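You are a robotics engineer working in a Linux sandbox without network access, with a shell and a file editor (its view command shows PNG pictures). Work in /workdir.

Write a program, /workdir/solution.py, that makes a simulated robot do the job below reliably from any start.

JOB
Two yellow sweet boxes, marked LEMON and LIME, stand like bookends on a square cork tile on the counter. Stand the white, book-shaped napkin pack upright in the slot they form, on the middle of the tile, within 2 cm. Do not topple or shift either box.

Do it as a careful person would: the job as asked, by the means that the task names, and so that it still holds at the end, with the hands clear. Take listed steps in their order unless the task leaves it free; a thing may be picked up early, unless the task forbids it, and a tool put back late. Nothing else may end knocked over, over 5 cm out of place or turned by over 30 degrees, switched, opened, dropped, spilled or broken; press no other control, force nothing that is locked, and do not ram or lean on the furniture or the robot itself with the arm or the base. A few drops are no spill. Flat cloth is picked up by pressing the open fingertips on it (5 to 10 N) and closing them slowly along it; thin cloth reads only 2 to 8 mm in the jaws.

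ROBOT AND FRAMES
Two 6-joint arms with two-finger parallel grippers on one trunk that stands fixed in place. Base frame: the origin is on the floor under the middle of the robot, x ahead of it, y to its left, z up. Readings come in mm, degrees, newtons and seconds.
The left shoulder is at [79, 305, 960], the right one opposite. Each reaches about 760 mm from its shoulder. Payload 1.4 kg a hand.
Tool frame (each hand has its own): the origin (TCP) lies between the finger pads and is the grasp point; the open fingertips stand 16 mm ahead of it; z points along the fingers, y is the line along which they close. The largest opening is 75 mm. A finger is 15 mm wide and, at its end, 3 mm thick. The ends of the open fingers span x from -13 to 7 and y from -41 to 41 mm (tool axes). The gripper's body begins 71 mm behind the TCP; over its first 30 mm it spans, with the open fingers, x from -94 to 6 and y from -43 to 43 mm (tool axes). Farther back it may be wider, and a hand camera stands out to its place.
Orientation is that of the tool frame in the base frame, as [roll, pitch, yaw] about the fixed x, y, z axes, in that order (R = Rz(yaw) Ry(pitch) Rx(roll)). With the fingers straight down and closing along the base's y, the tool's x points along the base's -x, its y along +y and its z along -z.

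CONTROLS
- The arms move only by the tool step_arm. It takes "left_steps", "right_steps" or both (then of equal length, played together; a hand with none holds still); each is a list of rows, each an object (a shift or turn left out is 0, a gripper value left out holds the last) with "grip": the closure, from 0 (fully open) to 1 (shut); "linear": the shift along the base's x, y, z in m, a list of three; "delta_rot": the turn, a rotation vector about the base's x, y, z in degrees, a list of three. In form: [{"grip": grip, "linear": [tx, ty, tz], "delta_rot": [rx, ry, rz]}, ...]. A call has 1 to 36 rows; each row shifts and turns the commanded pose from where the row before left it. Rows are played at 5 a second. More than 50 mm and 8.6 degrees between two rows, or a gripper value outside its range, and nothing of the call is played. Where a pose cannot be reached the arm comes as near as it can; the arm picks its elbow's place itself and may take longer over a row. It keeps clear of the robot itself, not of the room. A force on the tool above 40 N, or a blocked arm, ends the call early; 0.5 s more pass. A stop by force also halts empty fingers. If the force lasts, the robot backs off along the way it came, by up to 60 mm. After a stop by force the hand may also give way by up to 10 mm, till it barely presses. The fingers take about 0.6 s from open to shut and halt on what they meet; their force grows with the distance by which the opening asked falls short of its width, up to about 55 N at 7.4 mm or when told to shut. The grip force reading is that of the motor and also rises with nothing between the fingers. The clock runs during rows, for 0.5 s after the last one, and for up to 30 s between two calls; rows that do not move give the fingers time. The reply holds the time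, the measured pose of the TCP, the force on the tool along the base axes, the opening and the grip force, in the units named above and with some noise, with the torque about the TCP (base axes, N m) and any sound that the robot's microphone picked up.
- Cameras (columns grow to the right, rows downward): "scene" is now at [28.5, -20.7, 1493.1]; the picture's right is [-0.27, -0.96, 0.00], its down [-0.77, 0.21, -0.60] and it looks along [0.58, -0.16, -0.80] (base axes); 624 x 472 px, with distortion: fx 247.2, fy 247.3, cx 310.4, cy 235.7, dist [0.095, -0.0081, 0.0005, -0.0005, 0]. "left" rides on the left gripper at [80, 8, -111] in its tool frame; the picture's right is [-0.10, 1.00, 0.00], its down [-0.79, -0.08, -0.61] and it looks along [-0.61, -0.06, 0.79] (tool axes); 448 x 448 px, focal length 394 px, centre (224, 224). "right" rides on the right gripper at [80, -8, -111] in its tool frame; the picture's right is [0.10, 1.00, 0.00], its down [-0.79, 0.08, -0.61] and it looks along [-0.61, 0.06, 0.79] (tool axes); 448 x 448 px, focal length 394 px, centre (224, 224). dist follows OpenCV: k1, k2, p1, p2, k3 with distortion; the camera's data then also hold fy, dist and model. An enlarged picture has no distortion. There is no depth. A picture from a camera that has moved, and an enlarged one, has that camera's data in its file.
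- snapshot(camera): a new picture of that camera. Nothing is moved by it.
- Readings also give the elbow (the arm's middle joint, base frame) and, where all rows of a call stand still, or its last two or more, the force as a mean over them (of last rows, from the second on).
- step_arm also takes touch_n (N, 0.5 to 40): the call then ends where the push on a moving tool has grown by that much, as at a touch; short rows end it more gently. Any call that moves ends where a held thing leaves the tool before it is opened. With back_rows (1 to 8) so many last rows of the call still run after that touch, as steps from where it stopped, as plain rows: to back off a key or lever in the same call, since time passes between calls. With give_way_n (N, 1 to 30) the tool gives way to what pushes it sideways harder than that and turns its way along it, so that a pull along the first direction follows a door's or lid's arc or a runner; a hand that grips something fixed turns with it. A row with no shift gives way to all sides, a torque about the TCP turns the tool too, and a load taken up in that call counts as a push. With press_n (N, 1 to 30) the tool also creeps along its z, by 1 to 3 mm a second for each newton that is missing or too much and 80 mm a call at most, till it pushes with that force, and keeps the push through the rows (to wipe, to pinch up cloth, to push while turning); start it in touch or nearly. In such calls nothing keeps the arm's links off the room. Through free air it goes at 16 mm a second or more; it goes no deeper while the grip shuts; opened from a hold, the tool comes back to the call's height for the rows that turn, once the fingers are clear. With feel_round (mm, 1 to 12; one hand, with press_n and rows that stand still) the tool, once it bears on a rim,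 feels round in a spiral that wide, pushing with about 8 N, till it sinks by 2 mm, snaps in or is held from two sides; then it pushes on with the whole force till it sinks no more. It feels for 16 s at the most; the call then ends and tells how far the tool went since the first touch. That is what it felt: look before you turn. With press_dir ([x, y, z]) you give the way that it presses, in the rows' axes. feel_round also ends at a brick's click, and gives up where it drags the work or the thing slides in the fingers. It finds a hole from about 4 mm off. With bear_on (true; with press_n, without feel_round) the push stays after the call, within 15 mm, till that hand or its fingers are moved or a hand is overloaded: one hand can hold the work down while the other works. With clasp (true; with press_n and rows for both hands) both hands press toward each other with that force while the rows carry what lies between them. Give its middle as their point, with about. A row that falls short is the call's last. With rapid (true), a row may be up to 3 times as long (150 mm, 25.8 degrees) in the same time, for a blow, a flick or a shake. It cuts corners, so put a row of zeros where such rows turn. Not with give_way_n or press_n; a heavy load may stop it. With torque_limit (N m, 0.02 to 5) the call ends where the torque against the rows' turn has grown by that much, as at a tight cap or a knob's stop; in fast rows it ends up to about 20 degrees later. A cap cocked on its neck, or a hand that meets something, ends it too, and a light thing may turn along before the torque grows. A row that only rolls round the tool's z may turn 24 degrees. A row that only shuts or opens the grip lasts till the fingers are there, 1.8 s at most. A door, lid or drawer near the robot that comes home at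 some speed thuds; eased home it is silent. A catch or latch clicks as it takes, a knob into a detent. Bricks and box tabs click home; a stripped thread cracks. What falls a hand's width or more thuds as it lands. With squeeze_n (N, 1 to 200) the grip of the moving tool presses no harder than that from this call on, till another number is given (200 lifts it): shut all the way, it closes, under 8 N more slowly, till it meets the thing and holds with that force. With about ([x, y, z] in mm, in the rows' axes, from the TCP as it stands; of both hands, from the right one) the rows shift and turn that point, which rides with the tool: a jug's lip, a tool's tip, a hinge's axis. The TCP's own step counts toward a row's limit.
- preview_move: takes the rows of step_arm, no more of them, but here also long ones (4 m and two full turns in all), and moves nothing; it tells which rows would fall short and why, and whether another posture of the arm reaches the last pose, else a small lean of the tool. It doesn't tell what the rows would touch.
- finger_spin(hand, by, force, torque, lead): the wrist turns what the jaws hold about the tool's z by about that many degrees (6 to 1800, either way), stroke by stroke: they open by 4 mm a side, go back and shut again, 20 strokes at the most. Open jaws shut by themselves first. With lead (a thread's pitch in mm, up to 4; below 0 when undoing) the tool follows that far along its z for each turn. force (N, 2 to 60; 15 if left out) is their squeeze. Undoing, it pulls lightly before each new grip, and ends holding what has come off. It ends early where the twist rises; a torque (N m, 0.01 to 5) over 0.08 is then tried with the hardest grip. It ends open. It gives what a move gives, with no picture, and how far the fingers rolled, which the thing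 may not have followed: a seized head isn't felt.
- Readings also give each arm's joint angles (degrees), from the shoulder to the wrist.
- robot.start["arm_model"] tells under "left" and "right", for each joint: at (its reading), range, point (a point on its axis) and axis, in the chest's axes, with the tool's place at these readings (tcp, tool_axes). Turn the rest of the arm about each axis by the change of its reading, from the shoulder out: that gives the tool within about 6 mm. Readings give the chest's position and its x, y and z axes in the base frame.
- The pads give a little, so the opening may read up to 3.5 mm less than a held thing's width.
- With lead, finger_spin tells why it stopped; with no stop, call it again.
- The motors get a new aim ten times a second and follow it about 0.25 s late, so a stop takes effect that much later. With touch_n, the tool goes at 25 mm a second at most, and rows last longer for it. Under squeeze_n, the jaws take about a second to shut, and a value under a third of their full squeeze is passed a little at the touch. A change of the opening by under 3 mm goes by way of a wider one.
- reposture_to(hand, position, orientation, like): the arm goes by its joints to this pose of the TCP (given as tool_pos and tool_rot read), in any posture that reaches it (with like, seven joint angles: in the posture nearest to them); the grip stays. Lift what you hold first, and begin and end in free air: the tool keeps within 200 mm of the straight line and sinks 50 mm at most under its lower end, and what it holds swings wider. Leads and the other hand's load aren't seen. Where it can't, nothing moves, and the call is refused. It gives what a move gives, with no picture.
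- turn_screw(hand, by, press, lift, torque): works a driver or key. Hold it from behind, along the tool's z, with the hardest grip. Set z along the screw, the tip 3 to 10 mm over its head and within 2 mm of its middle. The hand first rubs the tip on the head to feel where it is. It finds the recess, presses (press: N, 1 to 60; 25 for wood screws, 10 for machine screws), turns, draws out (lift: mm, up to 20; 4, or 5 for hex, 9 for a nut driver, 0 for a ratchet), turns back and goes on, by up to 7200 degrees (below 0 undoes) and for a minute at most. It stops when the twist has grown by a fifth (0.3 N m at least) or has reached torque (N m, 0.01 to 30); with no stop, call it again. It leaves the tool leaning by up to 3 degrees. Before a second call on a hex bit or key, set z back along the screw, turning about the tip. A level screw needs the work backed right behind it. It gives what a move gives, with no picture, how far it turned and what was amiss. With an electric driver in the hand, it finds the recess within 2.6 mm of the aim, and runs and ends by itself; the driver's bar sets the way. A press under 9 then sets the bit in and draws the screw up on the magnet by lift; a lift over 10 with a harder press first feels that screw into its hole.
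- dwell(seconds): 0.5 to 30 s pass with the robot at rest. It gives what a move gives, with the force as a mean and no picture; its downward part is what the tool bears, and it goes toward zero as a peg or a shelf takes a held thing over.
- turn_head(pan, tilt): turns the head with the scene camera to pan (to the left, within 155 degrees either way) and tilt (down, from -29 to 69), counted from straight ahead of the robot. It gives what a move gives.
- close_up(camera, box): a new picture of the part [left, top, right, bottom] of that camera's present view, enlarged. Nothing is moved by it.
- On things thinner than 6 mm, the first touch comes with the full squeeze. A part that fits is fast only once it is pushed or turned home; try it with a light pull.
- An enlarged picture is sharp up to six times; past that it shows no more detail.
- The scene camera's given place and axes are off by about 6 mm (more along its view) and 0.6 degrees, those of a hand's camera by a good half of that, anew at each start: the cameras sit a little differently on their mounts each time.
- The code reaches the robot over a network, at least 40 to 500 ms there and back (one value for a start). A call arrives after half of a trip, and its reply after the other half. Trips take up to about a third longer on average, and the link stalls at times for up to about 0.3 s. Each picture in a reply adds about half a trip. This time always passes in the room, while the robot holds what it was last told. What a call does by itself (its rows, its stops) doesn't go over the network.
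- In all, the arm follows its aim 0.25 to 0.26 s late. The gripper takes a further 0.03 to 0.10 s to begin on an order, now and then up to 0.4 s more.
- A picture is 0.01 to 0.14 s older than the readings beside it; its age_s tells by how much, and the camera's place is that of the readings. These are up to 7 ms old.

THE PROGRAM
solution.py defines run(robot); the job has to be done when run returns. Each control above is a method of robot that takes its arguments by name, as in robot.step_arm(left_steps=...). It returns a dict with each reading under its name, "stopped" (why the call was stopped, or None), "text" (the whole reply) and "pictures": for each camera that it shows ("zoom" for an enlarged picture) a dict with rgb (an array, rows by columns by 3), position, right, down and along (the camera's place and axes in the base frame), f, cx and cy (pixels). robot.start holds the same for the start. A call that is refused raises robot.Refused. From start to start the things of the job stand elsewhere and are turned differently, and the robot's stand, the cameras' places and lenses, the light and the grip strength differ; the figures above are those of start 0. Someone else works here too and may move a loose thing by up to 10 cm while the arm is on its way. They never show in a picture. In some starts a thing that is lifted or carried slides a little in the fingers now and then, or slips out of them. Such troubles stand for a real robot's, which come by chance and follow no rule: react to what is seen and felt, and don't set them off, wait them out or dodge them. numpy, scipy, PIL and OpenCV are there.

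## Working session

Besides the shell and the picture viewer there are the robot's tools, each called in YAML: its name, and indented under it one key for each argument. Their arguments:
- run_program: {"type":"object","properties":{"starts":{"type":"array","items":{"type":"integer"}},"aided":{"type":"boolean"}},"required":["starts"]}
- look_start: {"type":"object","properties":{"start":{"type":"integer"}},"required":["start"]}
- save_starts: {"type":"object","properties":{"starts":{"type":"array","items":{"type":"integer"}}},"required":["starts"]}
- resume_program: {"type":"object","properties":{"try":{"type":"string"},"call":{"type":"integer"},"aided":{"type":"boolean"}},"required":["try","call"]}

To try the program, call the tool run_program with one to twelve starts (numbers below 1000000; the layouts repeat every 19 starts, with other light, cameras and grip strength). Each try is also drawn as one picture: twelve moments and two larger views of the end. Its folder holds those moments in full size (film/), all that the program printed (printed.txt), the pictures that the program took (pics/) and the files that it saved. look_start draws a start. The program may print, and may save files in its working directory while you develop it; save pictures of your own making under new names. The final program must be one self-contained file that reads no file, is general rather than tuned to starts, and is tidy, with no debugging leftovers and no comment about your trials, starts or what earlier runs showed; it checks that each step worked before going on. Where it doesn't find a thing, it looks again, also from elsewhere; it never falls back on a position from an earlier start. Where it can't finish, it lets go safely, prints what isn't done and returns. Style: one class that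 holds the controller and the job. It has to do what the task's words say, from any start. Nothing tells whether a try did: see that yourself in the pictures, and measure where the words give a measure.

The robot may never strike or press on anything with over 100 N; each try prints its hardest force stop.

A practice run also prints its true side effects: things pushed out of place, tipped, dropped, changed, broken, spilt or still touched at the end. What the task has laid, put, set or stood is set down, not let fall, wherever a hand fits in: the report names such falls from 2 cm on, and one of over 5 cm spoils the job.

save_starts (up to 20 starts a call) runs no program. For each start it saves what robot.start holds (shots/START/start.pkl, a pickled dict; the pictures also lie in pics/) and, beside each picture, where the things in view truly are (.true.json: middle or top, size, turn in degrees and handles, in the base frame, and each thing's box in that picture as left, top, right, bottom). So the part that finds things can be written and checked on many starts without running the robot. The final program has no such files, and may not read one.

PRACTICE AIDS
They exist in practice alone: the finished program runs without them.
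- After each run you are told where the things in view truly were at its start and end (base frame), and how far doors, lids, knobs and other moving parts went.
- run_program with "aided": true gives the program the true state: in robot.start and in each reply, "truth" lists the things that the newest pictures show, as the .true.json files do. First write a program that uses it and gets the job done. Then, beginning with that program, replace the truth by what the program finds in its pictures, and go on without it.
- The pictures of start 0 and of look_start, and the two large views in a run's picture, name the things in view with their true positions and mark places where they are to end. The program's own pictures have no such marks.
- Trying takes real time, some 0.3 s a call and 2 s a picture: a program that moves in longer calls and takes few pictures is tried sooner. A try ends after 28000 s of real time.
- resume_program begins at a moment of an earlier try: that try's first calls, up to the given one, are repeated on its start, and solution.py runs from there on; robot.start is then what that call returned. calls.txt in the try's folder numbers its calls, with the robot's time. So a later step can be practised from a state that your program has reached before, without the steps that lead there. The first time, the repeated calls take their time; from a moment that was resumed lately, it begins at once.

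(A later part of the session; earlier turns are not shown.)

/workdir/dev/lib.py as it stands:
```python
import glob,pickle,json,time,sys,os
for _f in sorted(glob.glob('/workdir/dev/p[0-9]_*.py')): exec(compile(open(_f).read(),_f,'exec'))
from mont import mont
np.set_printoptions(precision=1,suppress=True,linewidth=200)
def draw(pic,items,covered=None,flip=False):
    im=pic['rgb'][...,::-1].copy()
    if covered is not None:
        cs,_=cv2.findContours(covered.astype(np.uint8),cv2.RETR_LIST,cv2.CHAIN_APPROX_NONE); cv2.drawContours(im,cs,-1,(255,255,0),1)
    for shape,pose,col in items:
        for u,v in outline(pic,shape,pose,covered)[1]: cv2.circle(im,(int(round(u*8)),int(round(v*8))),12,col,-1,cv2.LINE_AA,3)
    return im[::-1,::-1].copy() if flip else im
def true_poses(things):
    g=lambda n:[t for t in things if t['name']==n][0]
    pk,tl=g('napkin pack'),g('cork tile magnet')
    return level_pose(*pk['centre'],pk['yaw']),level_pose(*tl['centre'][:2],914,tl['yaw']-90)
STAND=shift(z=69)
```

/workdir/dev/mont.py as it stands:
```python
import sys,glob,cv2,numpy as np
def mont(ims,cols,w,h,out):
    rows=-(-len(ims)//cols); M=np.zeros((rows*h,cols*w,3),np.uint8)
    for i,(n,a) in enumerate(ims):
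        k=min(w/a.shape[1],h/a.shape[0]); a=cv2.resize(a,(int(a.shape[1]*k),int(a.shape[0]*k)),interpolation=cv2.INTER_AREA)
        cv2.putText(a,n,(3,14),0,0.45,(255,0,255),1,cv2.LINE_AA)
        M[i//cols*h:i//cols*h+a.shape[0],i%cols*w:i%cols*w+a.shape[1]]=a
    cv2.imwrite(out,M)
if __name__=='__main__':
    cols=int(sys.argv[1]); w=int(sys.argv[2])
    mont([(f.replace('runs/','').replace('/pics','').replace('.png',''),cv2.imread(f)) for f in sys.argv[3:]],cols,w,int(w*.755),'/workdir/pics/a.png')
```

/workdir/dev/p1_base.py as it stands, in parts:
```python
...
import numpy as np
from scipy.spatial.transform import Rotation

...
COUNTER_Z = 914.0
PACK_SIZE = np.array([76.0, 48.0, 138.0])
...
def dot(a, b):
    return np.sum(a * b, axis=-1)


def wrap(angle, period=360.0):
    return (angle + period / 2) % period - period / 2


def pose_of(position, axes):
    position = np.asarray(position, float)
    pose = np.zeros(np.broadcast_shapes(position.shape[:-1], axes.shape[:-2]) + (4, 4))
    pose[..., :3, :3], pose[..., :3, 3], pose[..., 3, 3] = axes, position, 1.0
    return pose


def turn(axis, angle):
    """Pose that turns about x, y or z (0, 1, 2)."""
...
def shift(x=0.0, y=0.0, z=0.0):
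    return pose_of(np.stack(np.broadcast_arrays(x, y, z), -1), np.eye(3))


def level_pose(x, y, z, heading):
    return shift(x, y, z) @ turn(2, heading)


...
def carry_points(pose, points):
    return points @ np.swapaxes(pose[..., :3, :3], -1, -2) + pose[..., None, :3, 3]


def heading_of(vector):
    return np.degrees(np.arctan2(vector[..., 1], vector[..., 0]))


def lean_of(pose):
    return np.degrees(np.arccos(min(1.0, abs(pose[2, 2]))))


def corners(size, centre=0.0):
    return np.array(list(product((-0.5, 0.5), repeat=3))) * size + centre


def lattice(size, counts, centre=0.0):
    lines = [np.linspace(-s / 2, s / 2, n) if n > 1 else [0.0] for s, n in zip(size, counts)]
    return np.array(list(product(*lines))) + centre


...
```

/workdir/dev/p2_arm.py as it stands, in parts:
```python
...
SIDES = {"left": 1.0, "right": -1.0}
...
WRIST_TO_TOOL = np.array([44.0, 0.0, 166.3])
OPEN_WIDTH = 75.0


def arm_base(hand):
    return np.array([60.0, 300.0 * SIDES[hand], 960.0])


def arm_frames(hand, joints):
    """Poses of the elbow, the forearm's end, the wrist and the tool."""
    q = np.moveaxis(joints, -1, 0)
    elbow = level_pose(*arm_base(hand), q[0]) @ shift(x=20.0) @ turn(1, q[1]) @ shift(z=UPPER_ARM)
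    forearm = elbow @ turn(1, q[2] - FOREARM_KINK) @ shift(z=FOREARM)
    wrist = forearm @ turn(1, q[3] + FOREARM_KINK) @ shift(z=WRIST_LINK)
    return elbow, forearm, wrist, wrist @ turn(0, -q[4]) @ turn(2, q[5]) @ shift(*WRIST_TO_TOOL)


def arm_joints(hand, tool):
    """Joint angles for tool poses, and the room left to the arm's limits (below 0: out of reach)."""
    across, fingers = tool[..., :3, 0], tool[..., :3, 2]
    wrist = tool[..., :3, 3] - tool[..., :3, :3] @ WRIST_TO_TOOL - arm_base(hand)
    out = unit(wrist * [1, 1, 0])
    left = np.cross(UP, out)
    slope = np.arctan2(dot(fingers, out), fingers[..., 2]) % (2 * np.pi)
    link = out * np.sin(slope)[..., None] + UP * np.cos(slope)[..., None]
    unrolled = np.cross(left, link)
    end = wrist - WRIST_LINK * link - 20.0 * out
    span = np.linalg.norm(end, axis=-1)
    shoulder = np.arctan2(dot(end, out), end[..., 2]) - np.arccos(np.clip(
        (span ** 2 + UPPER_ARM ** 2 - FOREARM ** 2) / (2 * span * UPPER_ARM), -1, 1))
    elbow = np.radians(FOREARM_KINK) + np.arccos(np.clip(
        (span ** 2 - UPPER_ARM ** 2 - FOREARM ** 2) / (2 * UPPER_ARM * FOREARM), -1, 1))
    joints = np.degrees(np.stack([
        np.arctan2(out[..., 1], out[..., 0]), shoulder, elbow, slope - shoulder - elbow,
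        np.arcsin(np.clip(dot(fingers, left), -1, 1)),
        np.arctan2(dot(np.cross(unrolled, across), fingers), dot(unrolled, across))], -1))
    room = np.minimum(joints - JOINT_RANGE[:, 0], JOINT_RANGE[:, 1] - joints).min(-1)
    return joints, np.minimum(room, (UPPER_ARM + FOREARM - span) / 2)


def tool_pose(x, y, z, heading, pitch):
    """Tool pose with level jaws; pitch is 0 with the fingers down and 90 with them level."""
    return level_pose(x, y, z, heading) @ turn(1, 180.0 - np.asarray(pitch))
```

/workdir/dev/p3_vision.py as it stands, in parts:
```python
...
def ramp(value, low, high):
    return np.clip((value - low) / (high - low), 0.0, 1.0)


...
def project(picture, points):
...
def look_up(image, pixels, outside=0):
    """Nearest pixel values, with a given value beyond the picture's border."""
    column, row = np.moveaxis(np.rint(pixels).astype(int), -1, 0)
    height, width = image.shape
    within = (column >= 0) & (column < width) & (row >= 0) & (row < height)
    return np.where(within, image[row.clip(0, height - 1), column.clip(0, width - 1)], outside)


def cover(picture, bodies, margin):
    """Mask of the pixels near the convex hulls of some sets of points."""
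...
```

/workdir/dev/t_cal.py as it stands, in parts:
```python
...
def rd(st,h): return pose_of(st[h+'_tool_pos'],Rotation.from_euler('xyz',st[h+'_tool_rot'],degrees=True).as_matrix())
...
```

View /workdir/pics/a.png

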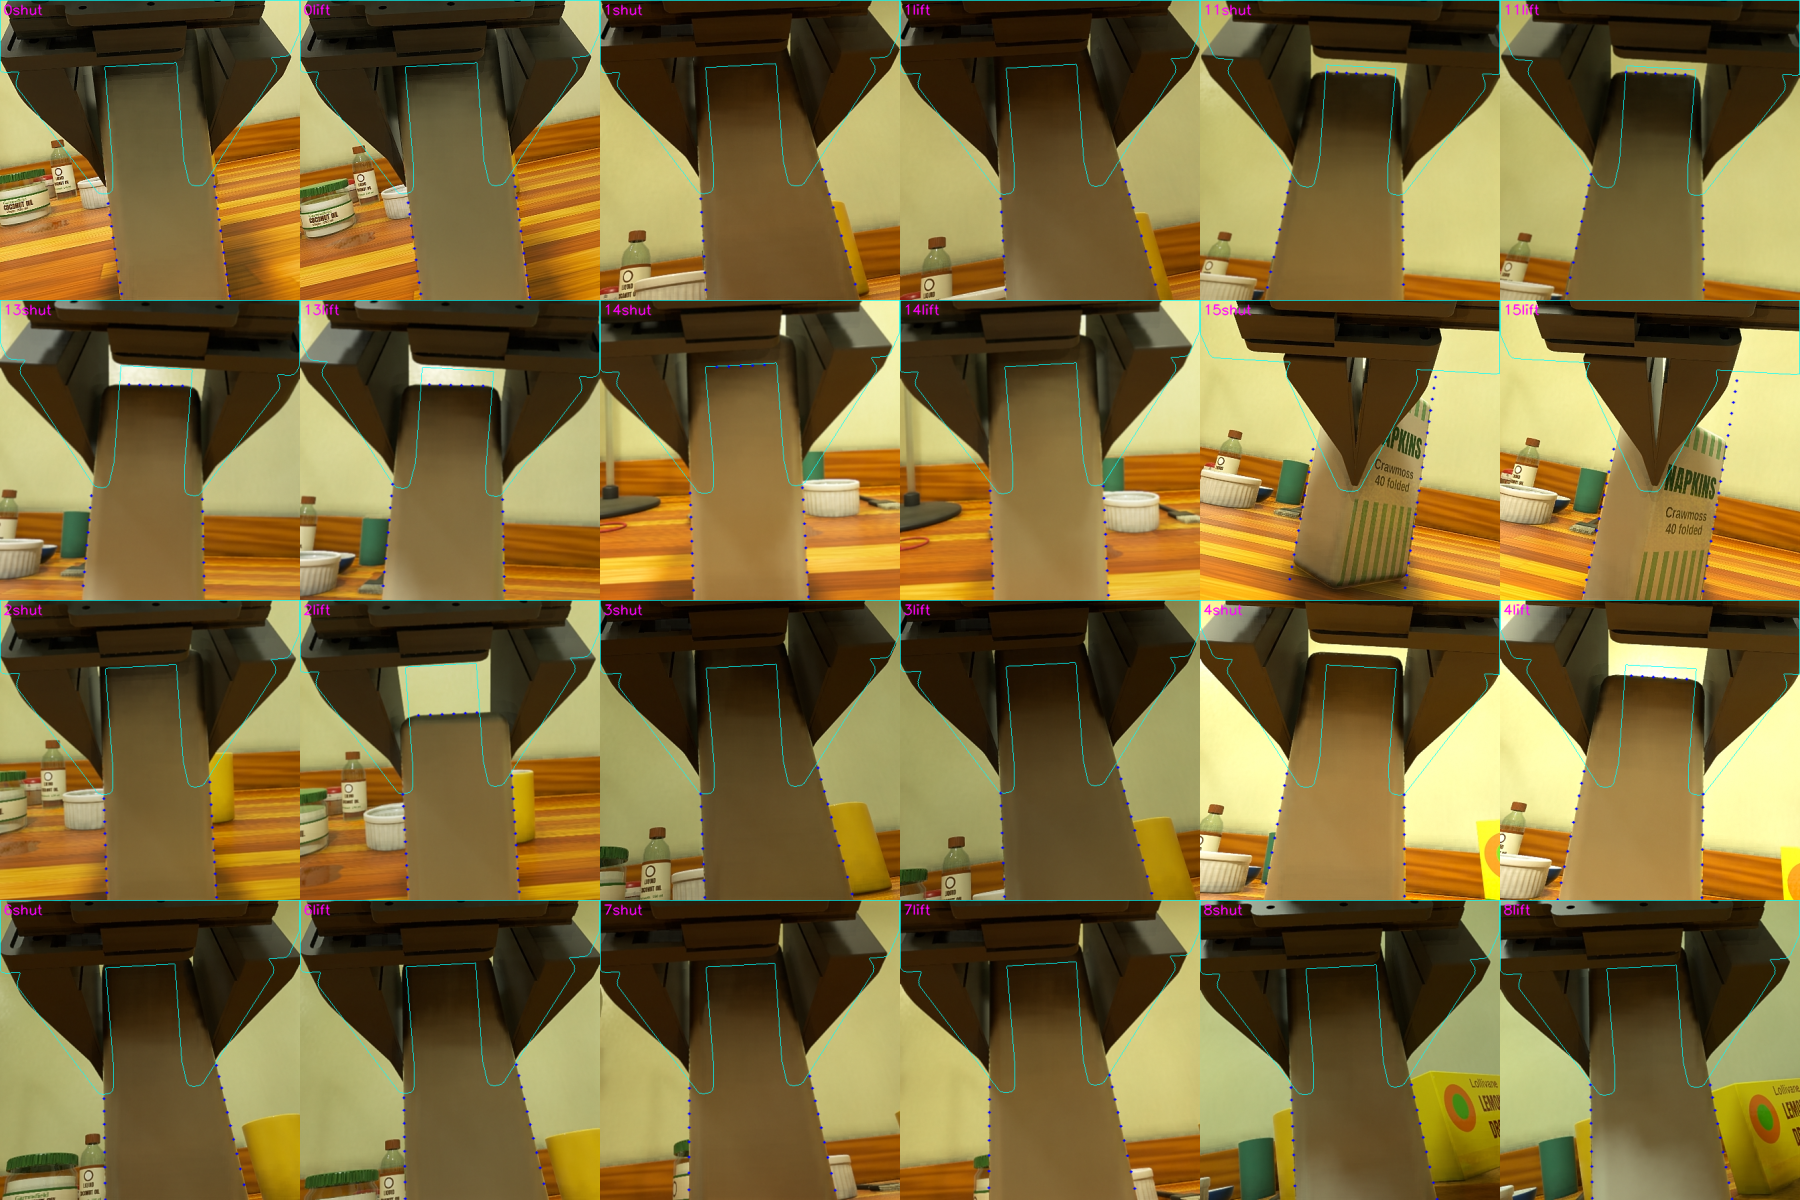

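```bash
cd /workdir/dev && python - <<'E'
import re
s=open('p2_arm.py').read()
s=s.replace('''def arm_joints(hand, tool):
    """Joint angles for tool poses, and the room left to the arm's limits (below 0: out of reach)."""''','''def arm_joints(hand, tool, offsets=0.0):
    """Joint readings for tool poses, and the room left to the arm's limits (below 0: out of reach)."""''')
s=s.replace('''dot(unrolled, across))], -1))
''','''dot(unrolled, across))], -1)) - offsets
''')
s=s.replace('''OPEN_WIDTH = 75.0
''','''OPEN_WIDTH = 75.0

# An arm's error: offsets of its six joints, a shift of the tool and a shift of the base.
ERROR_SPREAD = np.array([1.2, 1.2, 1.2, 3.0, 3.0, 4.5, 3.0, 1.5, 3.0, 8.0, 8.0, 2.0])
ERROR_DRIFT = np.array([0.1, 0.15, 0.15, 0.3, 0.3, 0.3, 0.1, 0.1, 0.1, 0.8, 0.8, 0.8])


def mirrored(balls):
    return balls + [(x, -y, z, radius) for x, y, z, radius in balls if y]


# Balls (x, y, z, radius) that fill the forearm, the wrist and the open hand with its camera.
ARM_BALLS = [np.array(mirrored(balls), float) for balls in (
    [(0, 0, 0, 38), (-15, 0, -65, 30), (-30, 0, -130, 30)],
    [(0, 0, 0, 36), (-55, 0, 0, 38), (-50, 0, -45, 30)],
    [(0, 40, 9, 8), (-6, 42, -8, 11), (-10, 46, -28, 13), (-40, 46, -28, 13), (-12, 50, -54, 16),
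     (-44, 50, -54, 16), (-76, 50, -54, 16), (-20, 22, -80, 27), (-68, 22, -80, 27), (-44, 0, -118, 35),
     (10, 0, -135, 15), (35, 0, -135, 15), (60, 0, -135, 15), (86, 9, -120, 19)])]
BALL_RADII = np.concatenate([balls[:, 3] for balls in ARM_BALLS])
''')
s+='''

def true_pose(hand, reading, error):
    """Where the tool is when it reads as given."""
    tool = arm_frames(hand, arm_joints(hand, reading)[0] + error[..., :6])[3]
    return pose_of(error[..., 9:12], np.eye(3)) @ tool @ pose_of(error[..., 6:9], np.eye(3))


def joints_for(hand, tool, error):
    """The joint readings at which the tool truly has a pose, and the room left to the limits."""
    return arm_joints(hand, shift(*-error[9:12]) @ tool @ shift(*-error[6:9]), error[:6])


def arm_balls(hand, tool):
    _, forearm, wrist, _ = arm_frames(hand, arm_joints(hand, tool)[0])
    return np.concatenate([carry_points(frame, balls[:, :3])
                           for frame, balls in zip((forearm, wrist, tool), ARM_BALLS)], -2)


def hand_hulls(width):
    """The gripper's body and its two fingers, as they block the hand's own camera."""
    finger = np.vstack([corners([14, 3, 0], [0, 1.5, 16]), corners([88, 22, 0], [-44, 11, -50])]) + [0, width / 2, 0]
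    return [corners([80, 100, 44], [-46, 0, -79]), finger, finger * [1, -1, 1]]
'''
open('p2_arm.py','w').write(s)
E
cat > p4_room.py <<'E'


# -------------------------------------------------------------------- room

Room = namedtuple("Room", "slot edge clutter")
CELL = 10.0
GRID_CORNER = np.array([100.0, -750.0, COUNTER_Z])
GRID_SHAPE = (90, 150, 45)


def colours_at(picture, points):
    pixels = project(picture, points).astype(np.float32)
    flat = cv2.remap(picture["rgb"], pixels.reshape(len(pixels), -1, 2), None, cv2.INTER_LINEAR)
    return flat.reshape(points.shape).astype(float)


def counter_edge(picture, supported):
    """The x of the counter's front edge, where the bright top gives way to the darker cabinets."""
    x, y = np.meshgrid(np.arange(supported, 230.0, -2.0), np.arange(-220.0, 220.0, 4.0), indexing="ij")
    green = np.log(np.median(colours_at(picture, np.stack([x, y, np.full_like(x, COUNTER_Z)], -1))[..., 1], 1) + 1)
    steps = [green[i - 4:i].mean() - green[i:i + 4].mean() + np.median(green[:i]) - green[i + 3:i + 25].max()
             + min(0.0, green[max(i - 20, 0):i].mean() - np.median(green[:i])) for i in range(5, len(green) - 5)]
    return x[5 + np.argmax(steps), 0]


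def clutter_field(picture, edge, known):
    """Distance, over a grid, to whatever stands on the counter and is neither wood nor masked as known."""
    points = GRID_CORNER + CELL * np.moveaxis(np.indices(GRID_SHAPE), 0, -1)
    red, green, blue = np.moveaxis(cv2.medianBlur(picture["rgb"], 3).astype(float), -1, 0)
    pixels = project(picture, points)
    usual = np.median(look_up(red, pixels[int((edge - GRID_CORNER[0]) / CELL):, :, 0][:25, 45:105]))
    wood = (red > 0.4 * usual) & (green < 1.02 * red) & (blue < 0.55 * red)
    foreign = cv2.morphologyEx((~wood).astype(np.uint8), cv2.MORPH_OPEN, np.ones((3, 3)))
    foreign = cv2.morphologyEx(foreign, cv2.MORPH_CLOSE, np.ones((5, 5))) > 0
    filled = np.logical_and.accumulate(look_up(foreign | known, pixels, True), -1)
    filled &= ~look_up(known, pixels[:, :, :1], False) & (points[..., 0] > edge + 25)
    return distance_transform_edt(~filled, CELL)
E
sed -i 's/^from scipy.spatial.transform import Rotation/from scipy.ndimage import distance_transform_edt\nfrom scipy.spatial.transform import Rotation/' p1_base.py
cat > t_room.py <<'E'
from lib import *
from t_cal import rd
OFF={0:0,1:-50,2:0,3:-50,4:0,5:0,6:0,7:0,8:0,9:100,10:50,11:0,12:0,13:50,14:-50,15:0,16:50,17:100,18:0}
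ims=[];sides=[]
for d in sorted(glob.glob('/workdir/runs/00[45]_*')):
    s=int(d.split('start')[1]); L=pickle.load(open(d+'/log.pkl','rb')); r,st=[(r,st) for t,r,st in L if t=='scene'][0]; pic=r['pictures']['scene']
    P,S=true_poses(r['truth']); t=time.time()
    e=counter_edge(pic,min(P[0,3],S[0,3]))
    bodies=[carry_points(P,corners(PACK_SIZE))]+[carry_points(S,corners(sz,c)) for c,sz,_ in SLOT.blocks]
    bodies+=[corners(2*q,c) for h in SIDES for c,q in zip(arm_balls(h,rd(st,h)),BALL_RADII)]
    kn=cover(pic,bodies,8); F=clutter_field(pic,e,kn)
    print(s,e-OFF[s%19],round(time.time()-t,2),end=' | ')
    H=((F==0).sum(-1)*8).clip(0,255).astype('u1'); im=cv2.applyColorMap(H,cv2.COLORMAP_JET); im[H==0]=255
    im=cv2.resize(im,None,fx=3,fy=3,interpolation=0)
    for b in bodies[:4]: cv2.polylines(im,[cv2.convexHull(((b-GRID_CORNER)[:,1::-1]*.3+1).astype('i4'))],True,(0,0,0))
    im[int((e-100)*.3)]=0
    ims.append((str(s),im[::-1,::-1].copy()))
    for tag,r,st in L:
        if tag=='side' and len(sides)<5:
            h=['left','right'][len(sides)%2]; pic=r['pictures']['zoom']; im=pic['rgb'][...,::-1].copy()
            for c,q in zip(arm_balls(h,rd(st,h)),BALL_RADII):
                cv2.circle(im,tuple(int(v) for v in project(pic,c)),int(q*pic['f']/((c-pic['position'])@pic['along'])),(255,255,0),1)
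            sides.append((h,im))
mont(ims+sides,4,450,290,'/workdir/pics/a.png')
E
python t_room.py
```

```text
0 352.0 0.11 | 1 337.0 0.08 | 11 348.0 0.06 | 13 353.0 0.07 | 14 343.0 0.09 | 15 351.0 0.11 | 2 335.0 0.08 | 3 351.0 0.07 | 4 336.0 0.07 | 6 342.0 0.08 | 7 340.0 0.07 | 8 351.0 0.08 | 17 355.0 0.09 | 36 343.0 0.09 | 55 355.0 0.08 | 
```

View /workdir/pics/a.png

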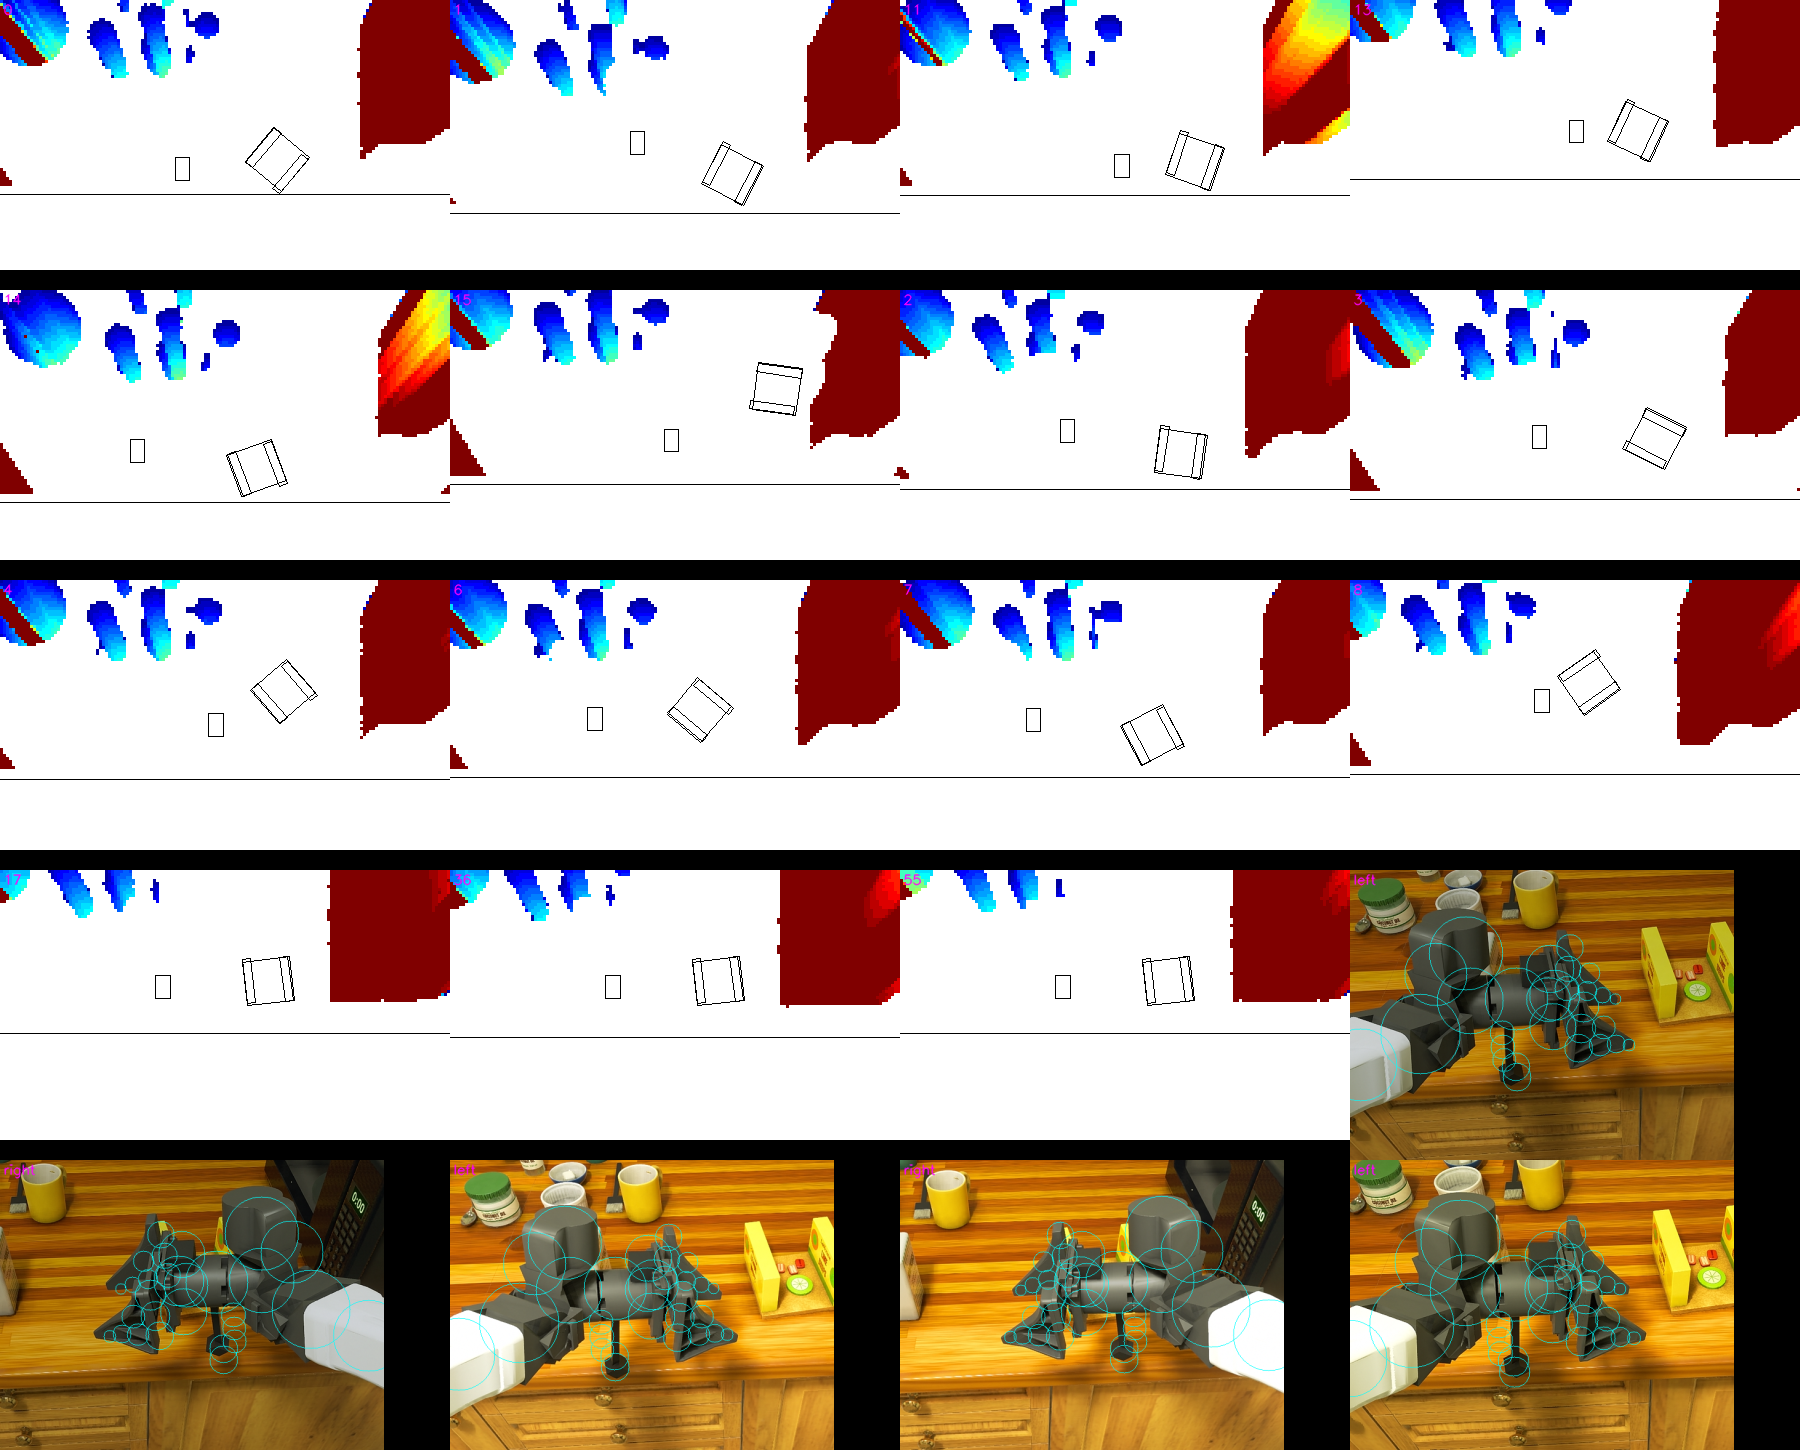

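```bash
cd /workdir/dev && sed -i 's/(10, 0, -135, 15), (35, 0, -135, 15), (60, 0, -135, 15), (86, 9, -120, 19)/(10, 0, -118, 15), (45, 0, -118, 15), (86, 9, -118, 19)/; s/\[(0, 0, 0, 36), (-55, 0, 0, 38), (-50, 0, -45, 30)\]/[(0, 0, 0, 36), (-58, 0, 0, 38)]/' p2_arm.py
cat > p5_plan.py <<'E'


# ---------------------------------------------------------------- planning
# A cost is a rough chance of mishap in per cent; at BLOCKED something touches
# or is out of reach.  A grasp is the tool's pose in the pack's frame.

Move = namedtuple("Move", "cost hand grasp source route target final")
BLOCKED = 100.0
REGRASP_COST = 3.0
TRAVEL_COST, HEIGHT_COST, OVERHANG_COST = 0.004, 0.02, 0.04
CARRY_HEIGHT, ENTRY_HEIGHT = 40.0, 30.0
LOOK_BACKS = (100.0, 60.0)
PACK_BALL = 10.0
PACK_BALLS = lattice(PACK_SIZE - 2 * PACK_BALL, (3, 2, 4))
STANDING = shift(z=PACK_SIZE[2] / 2)
ON_TILE = shift(z=TILE_TOP) @ STANDING
ON_SIDE = shift(z=PACK_SIZE[0] / 2) @ turn(1, 90.0)
FLAT = shift(z=PACK_SIZE[1] / 2) @ turn(1, 90.0) @ turn(2, 90.0)
EITHER_FACE = turn(2, np.array([0.0, 180.0]))
PARKED = {hand: tool_pose(205.0, 345.0 * side, 1045.0, 18.0 * side, 38.0) for hand, side in SIDES.items()}


def box_gap(points, centre, size):
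    beyond = np.abs(points - centre) - np.asarray(size) / 2
    return np.linalg.norm(np.maximum(beyond, 0), axis=-1) + np.minimum(beyond.max(-1), 0)


def danger(gap, scale):
    gap = gap / scale
    return BLOCKED * (np.exp(-np.maximum(gap, 0)) - np.minimum(gap, 0)) + 1.5 * np.exp(-np.maximum(gap, 0) / 6)


def room_gaps(room, points, radii):
    """Least gaps of some balls to the boxes and tile, to the counter and to the clutter."""
    local = carry_points(inverse(room.slot), points)
    cells = np.rint((points - GRID_CORNER) / CELL).astype(int).clip(0, np.array(GRID_SHAPE) - 1)
    gaps = (np.min([box_gap(local, centre, size) for centre, size, _ in SLOT.blocks], 0),
            points[..., 2] - COUNTER_Z, room.clutter[tuple(np.moveaxis(cells, -1, 0))])
    return np.stack([(gap - radii).min(-1) for gap in gaps], -1)


def path_cost(room, hand, error, path, grasp=None, loose_pack=None):
    """Cost of paths (poses along the third axis from the end) of the tool or, with a grasp, of the held pack."""
    tool = path if grasp is None else path @ grasp
    balls = arm_balls(hand, tool)
    other_arm = box_gap(balls, (60.0, -345.0 * SIDES[hand], 1100.0), (400.0, 170.0, 500.0))
    trunk = np.minimum(box_gap(balls, UP * 480, (240.0, 800.0, 980.0)), box_gap(balls, UP * 800, (160.0, 160.0, 1600.0)))
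    dangers = [danger(room_gaps(room, balls, BALL_RADII), np.array([3.0, 4.0, 9.0])),
               danger((np.minimum(other_arm, trunk) - BALL_RADII).min(-1, keepdims=True), 5.0),
               danger(joints_for(hand, tool, error)[1][..., None], 2.2)]
    exposure = np.full(path.shape[:-2], TRAVEL_COST)
    if loose_pack is not None:
        gap = box_gap(carry_points(inverse(loose_pack), balls), 0.0, PACK_SIZE) - BALL_RADII
        dangers.append(danger(gap.min(-1, keepdims=True), 9.0))
    if grasp is not None:
        gaps = room_gaps(room, carry_points(path, PACK_BALLS), PACK_BALL)
        dangers.append(danger(gaps, np.array([4.5, 7.0, 9.0])))
        exposure += (HEIGHT_COST * ramp(gaps[..., 1], CARRY_HEIGHT, 100.0)
                     + OVERHANG_COST * ramp(path[..., 0, 3] - room.edge, 50.0, 10.0))
    dangers = np.concatenate(dangers, -1)
    return ((dangers.max(-2) + 0.3 * dangers.mean(-2)).sum(-1)
            + (strides(path) * (exposure[..., 1:] + exposure[..., :-1]) / 2).sum(-1))


def strides(path):
    """Lengths of a path's steps; a turn counts as the way of a point 150 mm off its axis."""
    change = np.diff(path[..., :3, :], axis=-3) * [106.0, 106.0, 106.0, 1.0]
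    return np.linalg.norm(change, axis=(-2, -1))


def find_route(room, hand, error, start, end, grasp=None, loose_pack=None):
    """A cheap path between two poses with level y axes, by way of two points that are searched at random."""
    ends = np.array([[*pose[:3, 3], heading_of(pose[:3, 1]) - 90.0, heading_of(pose[2, 2::-2] * [1, -1])]
                     for pose in (start, end)])
    ends[1, 3:] = ends[0, 3:] + wrap(ends[1, 3:] - ends[0, 3:])
    weights = np.maximum(1 - np.abs(np.linspace(0, 3, 25)[:, None] - np.arange(4)), 0)
    spread = np.outer([0, 1, 1, 0], [110.0, 110.0, 70.0, 25.0, 15.0 if grasp is None else 0.0])
    random = np.random.default_rng(0)
    best = np.linspace(*ends, 4)[None]
    for count, width in ((140, 1.0), (70, 0.5), (60, 0.25), (60, 0.12), (50, 0.06)):
        change = random.normal(size=(count, 4, 5)) + random.normal(size=(count, 1, 5))
        change *= 0.7 * width * spread * (random.random((count, 1, 5)) < 0.6)
        tries = np.concatenate([best, best[random.integers(len(best), size=count)] + change])
        x, y, z, heading, tip = np.moveaxis(weights @ tries, -1, 0)
        paths = level_pose(x, y, z, heading) @ turn(1, tip)
        costs = path_cost(room, hand, error, paths, grasp, loose_pack)
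        best = tries[np.argsort(costs)[:4]]
    return costs.min(), paths[costs.argmin()]


def grasp_at(pitch):
    """A grasp across the thickness, near the top; a level hand grips higher, to keep its camera off the counter."""
    return tool_pose(-15.0, 0.0, PACK_SIZE[2] / 2 - np.interp(pitch, (72, 80), (42, 34)), 0.0, pitch)


def standing_back(pack, grasp, back):
    return pack @ shift(x=-back) @ grasp


def visit_cost(room, hand, error, packs, grasp):
    """Cost of reaching for resting packs, or of leaving them."""
    reach = joints_for(hand, packs @ grasp, error)[1] > 0
    costs = np.full(reach.shape, np.inf)
    costs[reach] = path_cost(room, hand, error, standing_back(packs[reach][:, None], grasp, np.array([*LOOK_BACKS, 0])))
    return costs


def ways_in(room, inside):
    """Straight paths of the pack that end over the tile's middle, and what each costs for being askew."""
    skews = np.array([0.0, -6.0, 6.0, -12.0, 12.0, -18.0, 18.0, 90.0])
    offsets = [(0, 0, 0)] if inside else [(-135, 0, 0), (130, 0, 0), (0, 0, 75)]
    paths = [room.slot @ shift(*np.linspace(offset, 0, 7).T) @ level_pose(0, 0, ENTRY_HEIGHT, skew) @ ON_TILE @ face
             for skew in skews for face in EITHER_FACE for offset in offsets]
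    return np.array(paths), np.repeat(np.minimum(0.4 * np.abs(skews), 12.0), 2 * len(offsets))


def resting_spots(room, rest):
    """Poses all over the counter where the pack may be left for a while, and what each costs."""
    x, y, heading = np.array(list(product(room.edge + np.arange(70.0, 300.0, 30.0), np.arange(-320.0, 330.0, 40.0),
                                          np.arange(0.0, 180.0 if rest is STANDING else 360.0, 15.0)))).T
    spots = level_pose(x, y, COUNTER_Z, heading) @ rest
    gaps = room_gaps(room, carry_points(spots, PACK_BALLS), PACK_BALL)
    costs = danger(gaps[:, ::2], 16.0).sum(-1) + danger(x - room.edge, 16.0)
    return spots[costs < 10], costs[costs < 10] - costs.min()


def plan_move(room, errors, pack):
    """The next carry: into the slot, or to a spot where the pack can be taken anew.  None if there is none."""
    upright = lean_of(pack) < 45
    grasps = [grasp_at(pitch) for pitch in np.arange(45.0, 81.0, 5.0)]
    if not upright:
        grasps = [grasp @ roll for grasp in grasps + [grasp_at(p) for p in (95.0, 115.0, 135.0)] for roll in EITHER_FACE]
    holds = list(product(SIDES, grasps))
    ways, skew_costs = ways_in(room, np.hypot(*(pack - room.slot)[:2, 3]) < 80)
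    spots, spot_costs = (np.concatenate(part) for part in zip(
        *(resting_spots(room, rest) for rest in (STANDING, ON_SIDE)[:1 if upright else 2])))

    def visits(packs):
        return np.array([visit_cost(room, hand, errors[hand], packs, grasp) for hand, grasp in holds])

    def cheapest(source, ends, end_costs, tries):
        """Carries from a resting pose, tried in the order of their promise; gives (move, index of its end)."""
        picks = visits(source @ EITHER_FACE)
        promise = picks.min(1)[:, None] + end_costs + TRAVEL_COST * np.linalg.norm((ends - source)[:, :3, 3], axis=-1)
        for _ in range(tries):
            hold, end = np.unravel_index(promise.argmin(), promise.shape)
            if promise[hold, end] >= BLOCKED:
                return
            (hand, grasp), start = holds[hold], source @ EITHER_FACE[picks[hold].argmin()]
            cost, route = find_route(room, hand, errors[hand], shift(z=CARRY_HEIGHT) @ start, ends[end], grasp)
            yield Move(cost + picks[hold].min() + end_costs[hold, end], hand, grasp, start, route, None, False), end
            alike = np.linalg.norm((ends - ends[end])[:, :3, 3], axis=-1) < 50
            promise[np.ix_([other == hand for other, _ in holds], alike)] += 0.5 * min(cost, 40.0)
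            promise[hold, end] = np.inf

    targets = shift(z=-ENTRY_HEIGHT) @ ways[:, -1]
    placing = skew_costs + visits(targets) + [path_cost(room, hand, errors[hand], ways, grasp) for hand, grasp in holds]

    def direct_moves(source):
        return [move._replace(target=targets[way], final=True) for move, way in cheapest(source, ways[:, 0], placing, 3)]

    stops = (spots[:, None] @ EITHER_FACE).reshape(-1, 4, 4)
    leaving = visits(stops)
    taking = leaving.reshape(len(holds), -1, 2).min(-1) + spot_costs + REGRASP_COST
    leaving += TRAVEL_COST * np.linalg.norm((stops - room.slot)[:, :2, 3], axis=-1)
    to_go = [(taking + placing.min(1)[:, None]).min(0).repeat(2)]
    for _ in range(3):
        to_go.append((taking + (leaving + to_go[-1]).min(1)[:, None] + 10.0).min(0).repeat(2))
    moves = direct_moves(pack)
    for move, stop in cheapest(pack, shift(z=CARRY_HEIGHT) @ stops, leaving + np.min(to_go, 0), 3):
        if all(move.cost < other.cost for other in moves):
            hoped = [stage[stop] for stage in to_go]
            onward = [REGRASP_COST + spot_costs[stop // 2] + other.cost for other in direct_moves(stops[stop])]
            moves.append(move._replace(cost=move.cost - min(hoped) + min(onward + [min(hoped[1:]) + 20.0]), target=stops[stop]))
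    return min((move for move in moves if move.cost < BLOCKED), key=lambda move: move.cost, default=None)
E
cat > t_plan.py <<'E'
from lib import *
OFF={0:0,1:-50,2:0,3:-50,4:0,5:0,6:0,7:0,8:0,9:100,10:50,11:0,12:0,13:50,14:-50,15:0,16:50,17:100,18:0}
def layout(s):
    T=json.load(open(f'/workdir/shots/{s}/pics/000_scene.true.json')); T=T['things'] if isinstance(T,dict) else T
    P,S=true_poses(T); my=([t['centre'][1] for t in T if t['name'].endswith('key')] or [-498])[0]
    pts=GRID_CORNER+CELL*np.moveaxis(np.indices(GRID_SHAPE),0,-1); x,y,z=np.moveaxis(pts,-1,0)
    f=((x>428+OFF[s])&(y<my+4)&(z<1190))|((x>740+OFF[s])&(y>my+480)&(z<1010))
    return Room(S,347.+OFF[s],distance_transform_edt(~f,CELL)),P
def tell(room,m):
    e=(inverse(room.slot)@m.route[-1])[:3,3]; T=m.target@m.grasp
    return f"{m.cost:5.1f} {m.hand[0]} p{np.degrees(np.arccos(-m.grasp[2,2])):.0f} "+(f"FINAL hd {heading_of(m.target[:3,0]):.0f} skew {wrap(heading_of((inverse(room.slot)@m.target)[:3,0]),180):.0f} {'above' if e[2]>150 else 'near' if m.route[-1][0,3]<room.slot[0,3] else 'far'}" if m.final else f"stage {m.target[:3,3].round()} hd {heading_of(m.target[:3,1])-90:.0f}")+f" room {arm_joints(m.hand,T)[1]:.0f} zmax {m.route[:,2,3].max()-983:.0f} xmin {m.route[:,0,3].min()-room.edge:.0f}"
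if __name__=='__main__':
  for s in map(int,sys.argv[1:] or range(19)):
    room,P=layout(s); out=[]
    for k in range(4):
        t=time.time(); m=plan_move(room,{h:np.zeros(12) for h in SIDES},P)
        if m is None: out.append('NONE'); break
        out.append(tell(room,m)+f' {time.time()-t:.1f}s'); P=m.target
        if m.final: break
    print(s,' | '.join(out))
E
python t_plan.py
```

```text
0  14.4 l p75 FINAL hd -40 skew 0 near room 52 zmax 46 xmin 15 1.9s
1  18.0 r p75 FINAL hd -28 skew 0 above room 23 zmax 125 xmin 116 4.1s
2  23.5 l p80 FINAL hd -14 skew -6 above room 37 zmax 122 xmin 104 3.8s
3  44.5 r p80 FINAL hd -27 skew -90 far room 40 zmax 46 xmin 209 3.9s
4  18.0 r p75 FINAL hd 41 skew 0 above room 48 zmax 124 xmin 165 3.2s
5  21.6 r p80 FINAL hd 62 skew 0 above room 30 zmax 130 xmin 96 1.9s
6  24.0 l p50 stage [507. 200. 983.] hd 30 room 47 zmax 40 xmin 160 3.9s |  16.6 r p80 FINAL hd 50 skew 0 above room 51 zmax 145 xmin 140 3.8s
7  23.8 l p50 stage [537. 160. 983.] hd 15 room 51 zmax 40 xmin 184 3.7s |  16.2 r p80 FINAL hd 28 skew 0 above room 36 zmax 134 xmin 133 3.8s
8  11.7 l p80 FINAL hd -55 skew 0 near room 22 zmax 46 xmin 229 2.0s
9  24.8 r p80 FINAL hd 45 skew -6 above room 46 zmax 139 xmin 70 3.8s
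10  23.4 l p45 stage [497. 240. 983.] hd 30 room 45 zmax 40 xmin 93 3.7s |  15.8 r p80 FINAL hd 60 skew 0 near room 44 zmax 62 xmin 41 1.7s
11  17.2 r p75 FINAL hd -19 skew 0 above room 35 zmax 127 xmin 95 3.7s
12  45.3 r p80 FINAL hd -16 skew 90 near room 50 zmax 46 xmin 133 3.7s
13  11.8 r p75 FINAL hd -25 skew 0 near room 41 zmax 46 xmin 42 1.7s
14  25.8 l p45 stage [487. 200. 983.] hd 30 room 41 zmax 40 xmin 163 3.6s |  17.9 r p80 FINAL hd 20 skew 0 above room 24 zmax 141 xmin 94 3.6s
15  47.2 r p80 FINAL hd -8 skew -90 far room 65 zmax 46 xmin 148 1.9s
16  11.4 l p75 FINAL hd -52 skew 0 near room 45 zmax 46 xmin 73 1.6s
17  20.4 l p55 stage [577. 120. 983.] hd 15 room 37 zmax 40 xmin 130 2.9s |  12.9 r p80 FINAL hd 7 skew 0 near room 64 zmax 46 xmin 40 1.6s
18  16.1 l p80 FINAL hd -45 skew 0 near room 49 zmax 46 xmin -1 1.8s
```

```bash
cd /workdir/dev && sed -i 's/(0, 40, 9, 8), (-6, 42, -8, 11), (-10, 46, -28, 13), (-40, 46, -28, 13)/(0, 30, 9, 8), (-6, 32, -8, 11), (-10, 38, -28, 13), (-40, 38, -28, 13)/; s/the wrist and the open hand with/the wrist and the hand with/' p2_arm.py && python - <<'E'
s=open('p5_plan.py').read()
s=s.replace("0.004, 0.02, 0.04","0.004, 0.04, 0.06")
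s=s.replace("np.array([3.0, 4.0, 9.0])","np.array([3.0, 5.0, 9.0])").replace("np.array([4.5, 7.0, 9.0])","np.array([3.5, 7.0, 9.0])")
open('p5_plan.py','w').write(s)
E
python t_plan.py
```

```text
0  13.9 l p65 FINAL hd -40 skew 0 near room 35 zmax 46 xmin 15 1.9s
1  20.1 l p50 stage [517.  40. 983.] hd 0 room 41 zmax 40 xmin 220 3.9s |  12.3 r p55 FINAL hd -28 skew 0 far room 42 zmax 46 xmin 220 1.8s
2  19.7 l p50 stage [507.  80. 983.] hd 15 room 41 zmax 40 xmin 160 3.7s |  11.9 r p55 FINAL hd -8 skew 0 far room 55 zmax 46 xmin 160 1.8s
3  37.3 r p75 FINAL hd -27 skew -90 far room 44 zmax 46 xmin 209 1.9s
4  17.5 r p60 FINAL hd 41 skew 0 near room 35 zmax 46 xmin 77 4.0s
5  11.5 r p55 FINAL hd 62 skew 0 far room 47 zmax 46 xmin 111 1.8s
6  21.4 l p50 stage [477. 160. 983.] hd 30 room 41 zmax 40 xmin 130 3.6s |  13.4 r p60 FINAL hd 50 skew 0 near room 49 zmax 51 xmin 41 1.7s
7  20.4 l p50 stage [477. 160. 983.] hd 30 room 41 zmax 40 xmin 130 3.7s |  12.2 r p60 FINAL hd 28 skew 0 far room 57 zmax 52 xmin 130 1.8s
8  12.5 l p80 FINAL hd -55 skew 0 near room 22 zmax 46 xmin 228 1.9s
9  28.7 r p75 FINAL hd 45 skew -6 above room 48 zmax 121 xmin 64 3.7s
10  21.5 l p50 stage [497. 200. 983.] hd 30 room 47 zmax 40 xmin 93 3.8s |  13.6 r p70 FINAL hd 60 skew 0 near room 30 zmax 49 xmin 45 1.8s
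11  19.3 r p55 FINAL hd -19 skew 0 above room 56 zmax 121 xmin 95 4.1s
12  38.2 r p75 FINAL hd -16 skew 90 near room 43 zmax 46 xmin 153 2.1s
13   9.7 r p60 FINAL hd -25 skew 0 near room 49 zmax 46 xmin 42 1.8s
14  20.1 l p45 stage [457. 160. 983.] hd 30 room 35 zmax 40 xmin 160 3.9s |  11.8 r p55 FINAL hd 20 skew 0 far room 49 zmax 46 xmin 160 1.9s
15  40.0 r p75 FINAL hd -8 skew -90 far room 61 zmax 46 xmin 148 2.1s
16   9.9 l p65 FINAL hd -52 skew 0 near room 28 zmax 46 xmin 73 1.7s
17  19.7 l p55 stage [577.  80. 983.] hd 15 room 27 zmax 40 xmin 130 3.0s |  11.4 r p70 FINAL hd 7 skew 0 near room 62 zmax 46 xmin 44 1.7s
18  16.7 l p65 FINAL hd -45 skew 0 near room 25 zmax 46 xmin -1 1.9s
```

```bash
cd /workdir/dev && cat > /tmp/v.py <<'E'
import sys; sys.path.insert(0,'/workdir/dev')
from t_plan import *
for s in (3,9,12,15):
    room,P=layout(s); print(s,'microwave y',GRID_CORNER[1]+10*np.where(room.clutter[50,:,2]==0)[0].max())
    for skew in (0,-6,-12,-18,-24,-30):
      o=[]
      for p in (35,45,55,65,75,80,88):
        best=None
        for h in SIDES:
          for f in EITHER_FACE:
            T=room.slot@turn(2,skew)@ON_TILE@f@grasp_at(p)
            r=arm_joints(h,T)[1]; g=room_gaps(room,arm_balls(h,T),BALL_RADII)[2]
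            if best is None or r>best[1]: best=(h[0],r,g)
        o.append('%d:%s r%3.0f g%3.0f'%(p,*best))
      print('  ',skew,' | '.join(o))
E
python /tmp/v.py
```

```text
3 microwave y -500.0
   0 35:r r 10 g 71 | 45:r r 18 g 61 | 55:r r 26 g 61 | 65:r r 25 g 42 | 75:r r 15 g 32 | 80:r r 11 g 22 | 88:r r  5 g 22
   -6 35:r r 16 g 71 | 45:r r 26 g 71 | 55:r r 37 g 71 | 65:r r 28 g 52 | 75:r r 19 g 42 | 80:r r 16 g 32 | 88:r r 11 g 32
   -12 35:r r 21 g 81 | 45:r r 33 g 81 | 55:r r 42 g 81 | 65:r r 33 g 62 | 75:r r 25 g 52 | 80:r r 21 g 52 | 88:r r 18 g 52
   -18 35:r r 26 g 91 | 45:r r 39 g 91 | 55:r r 46 g 91 | 65:r r 38 g 72 | 75:r r 31 g 62 | 80:r r 28 g 62 | 88:r r 25 g 62
   -24 35:r r 30 g101 | 45:r r 44 g101 | 55:r r 51 g101 | 65:r r 44 g 92 | 75:r r 38 g 82 | 80:r r 35 g 82 | 88:r r 33 g 74
   -30 35:r r 33 g121 | 45:r r 48 g111 | 55:r r 56 g111 | 65:r r 50 g102 | 75:r r 43 g 92 | 80:r r 39 g 92 | 88:r r 32 g 95
9 microwave y -350.0
   0 35:r r  3 g 59 | 45:r r 20 g 59 | 55:r r 38 g 53 | 65:r r 46 g 35 | 75:r r 40 g 34 | 80:r r 38 g 33 | 88:r r 37 g 48
   -6 35:r r  7 g 73 | 45:r r 25 g 73 | 55:r r 44 g 64 | 65:r r 52 g 47 | 75:r r 48 g 48 | 80:r r 46 g 61 | 88:r r 44 g 62
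   -12 35:r r  9 g 87 | 45:r r 29 g 90 | 55:r r 48 g 76 | 65:r r 59 g 70 | 75:r r 55 g 68 | 80:r r 54 g 75 | 88:r r 46 g 82
   -18 35:r r 12 g104 | 45:r r 32 g100 | 55:r r 52 g 87 | 65:r r 66 g 87 | 75:r r 57 g 90 | 80:r r 53 g 89 | 88:r r 45 g 94
   -24 35:r r 13 g114 | 45:r r 34 g104 | 55:r r 55 g104 | 65:r r 66 g 94 | 75:r r 56 g 94 | 80:r r 51 g 94 | 88:r r 44 g 94
   -30 35:r r 14 g114 | 45:r r 35 g104 | 55:r r 56 g104 | 65:r r 65 g104 | 75:r r 54 g104 | 80:r r 50 g104 | 88:r r 44 g 94
12 microwave y -500.0
   0 35:r r-57 g151 | 45:r r-48 g141 | 55:r r-38 g141 | 65:r r-28 g141 | 75:r r-15 g122 | 80:r r -6 g112 | 88:r r  9 g102
   -6 35:r r-52 g151 | 45:r r-40 g151 | 55:r r-28 g151 | 65:r r-15 g142 | 75:r r  0 g122 | 80:r r  8 g122 | 88:r r 15 g112
   -12 35:r r-46 g161 | 45:r r-33 g151 | 55:r r-19 g151 | 65:r r -4 g151 | 75:r r 12 g132 | 80:r r 20 g132 | 88:r r 22 g122
   -18 35:r r-42 g171 | 45:r r-27 g161 | 55:r r-11 g161 | 65:r r  6 g161 | 75:r r 22 g142 | 80:r r 29 g142 | 88:r r 29 g132
   -24 35:r r-37 g171 | 45:r r-21 g171 | 55:r r -3 g171 | 65:r r 14 g162 | 75:r r 30 g152 | 80:r r 37 g152 | 88:r r 36 g142
   -30 35:r r-34 g173 | 45:r r-16 g181 | 55:r r  3 g181 | 65:r r 21 g172 | 75:r r 37 g162 | 80:r r 44 g162 | 88:r r 43 g152
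15 microwave y -450.0
   0 35:r r-74 g-19 | 45:r r-74 g-19 | 55:r r-75 g-38 | 65:r r-77 g-38 | 75:r r-82 g-38 | 80:r r-85 g-38 | 88:r r-87 g-38
   -6 35:r r-68 g-19 | 45:r r-66 g-19 | 55:r r-64 g-38 | 65:r r-64 g-38 | 75:r r-66 g-38 | 80:r r-71 g-38 | 88:r r-78 g-38
   -12 35:r r-62 g-19 | 45:r r-58 g-19 | 55:r r-53 g-38 | 65:r r-49 g-38 | 75:r r-47 g-38 | 80:r r-47 g-38 | 88:r r-59 g-38
   -18 35:r r-56 g-19 | 45:r r-49 g-19 | 55:r r-42 g-38 | 65:r r-34 g-38 | 75:r r-25 g-38 | 80:r r-19 g-38 | 88:r r  3 g-38
   -24 35:r r-51 g-19 | 45:r r-41 g-19 | 55:r r-31 g-38 | 65:r r-20 g-38 | 75:r r -7 g-38 | 80:r r  2 g-38 | 88:r r  9 g-38
   -30 35:r r-45 g-19 | 45:r r-34 g-19 | 55:r r-21 g-38 | 65:r r -8 g-38 | 75:r r  8 g-38 | 80:r r 16 g-38 | 88:r r 16 g-38
```

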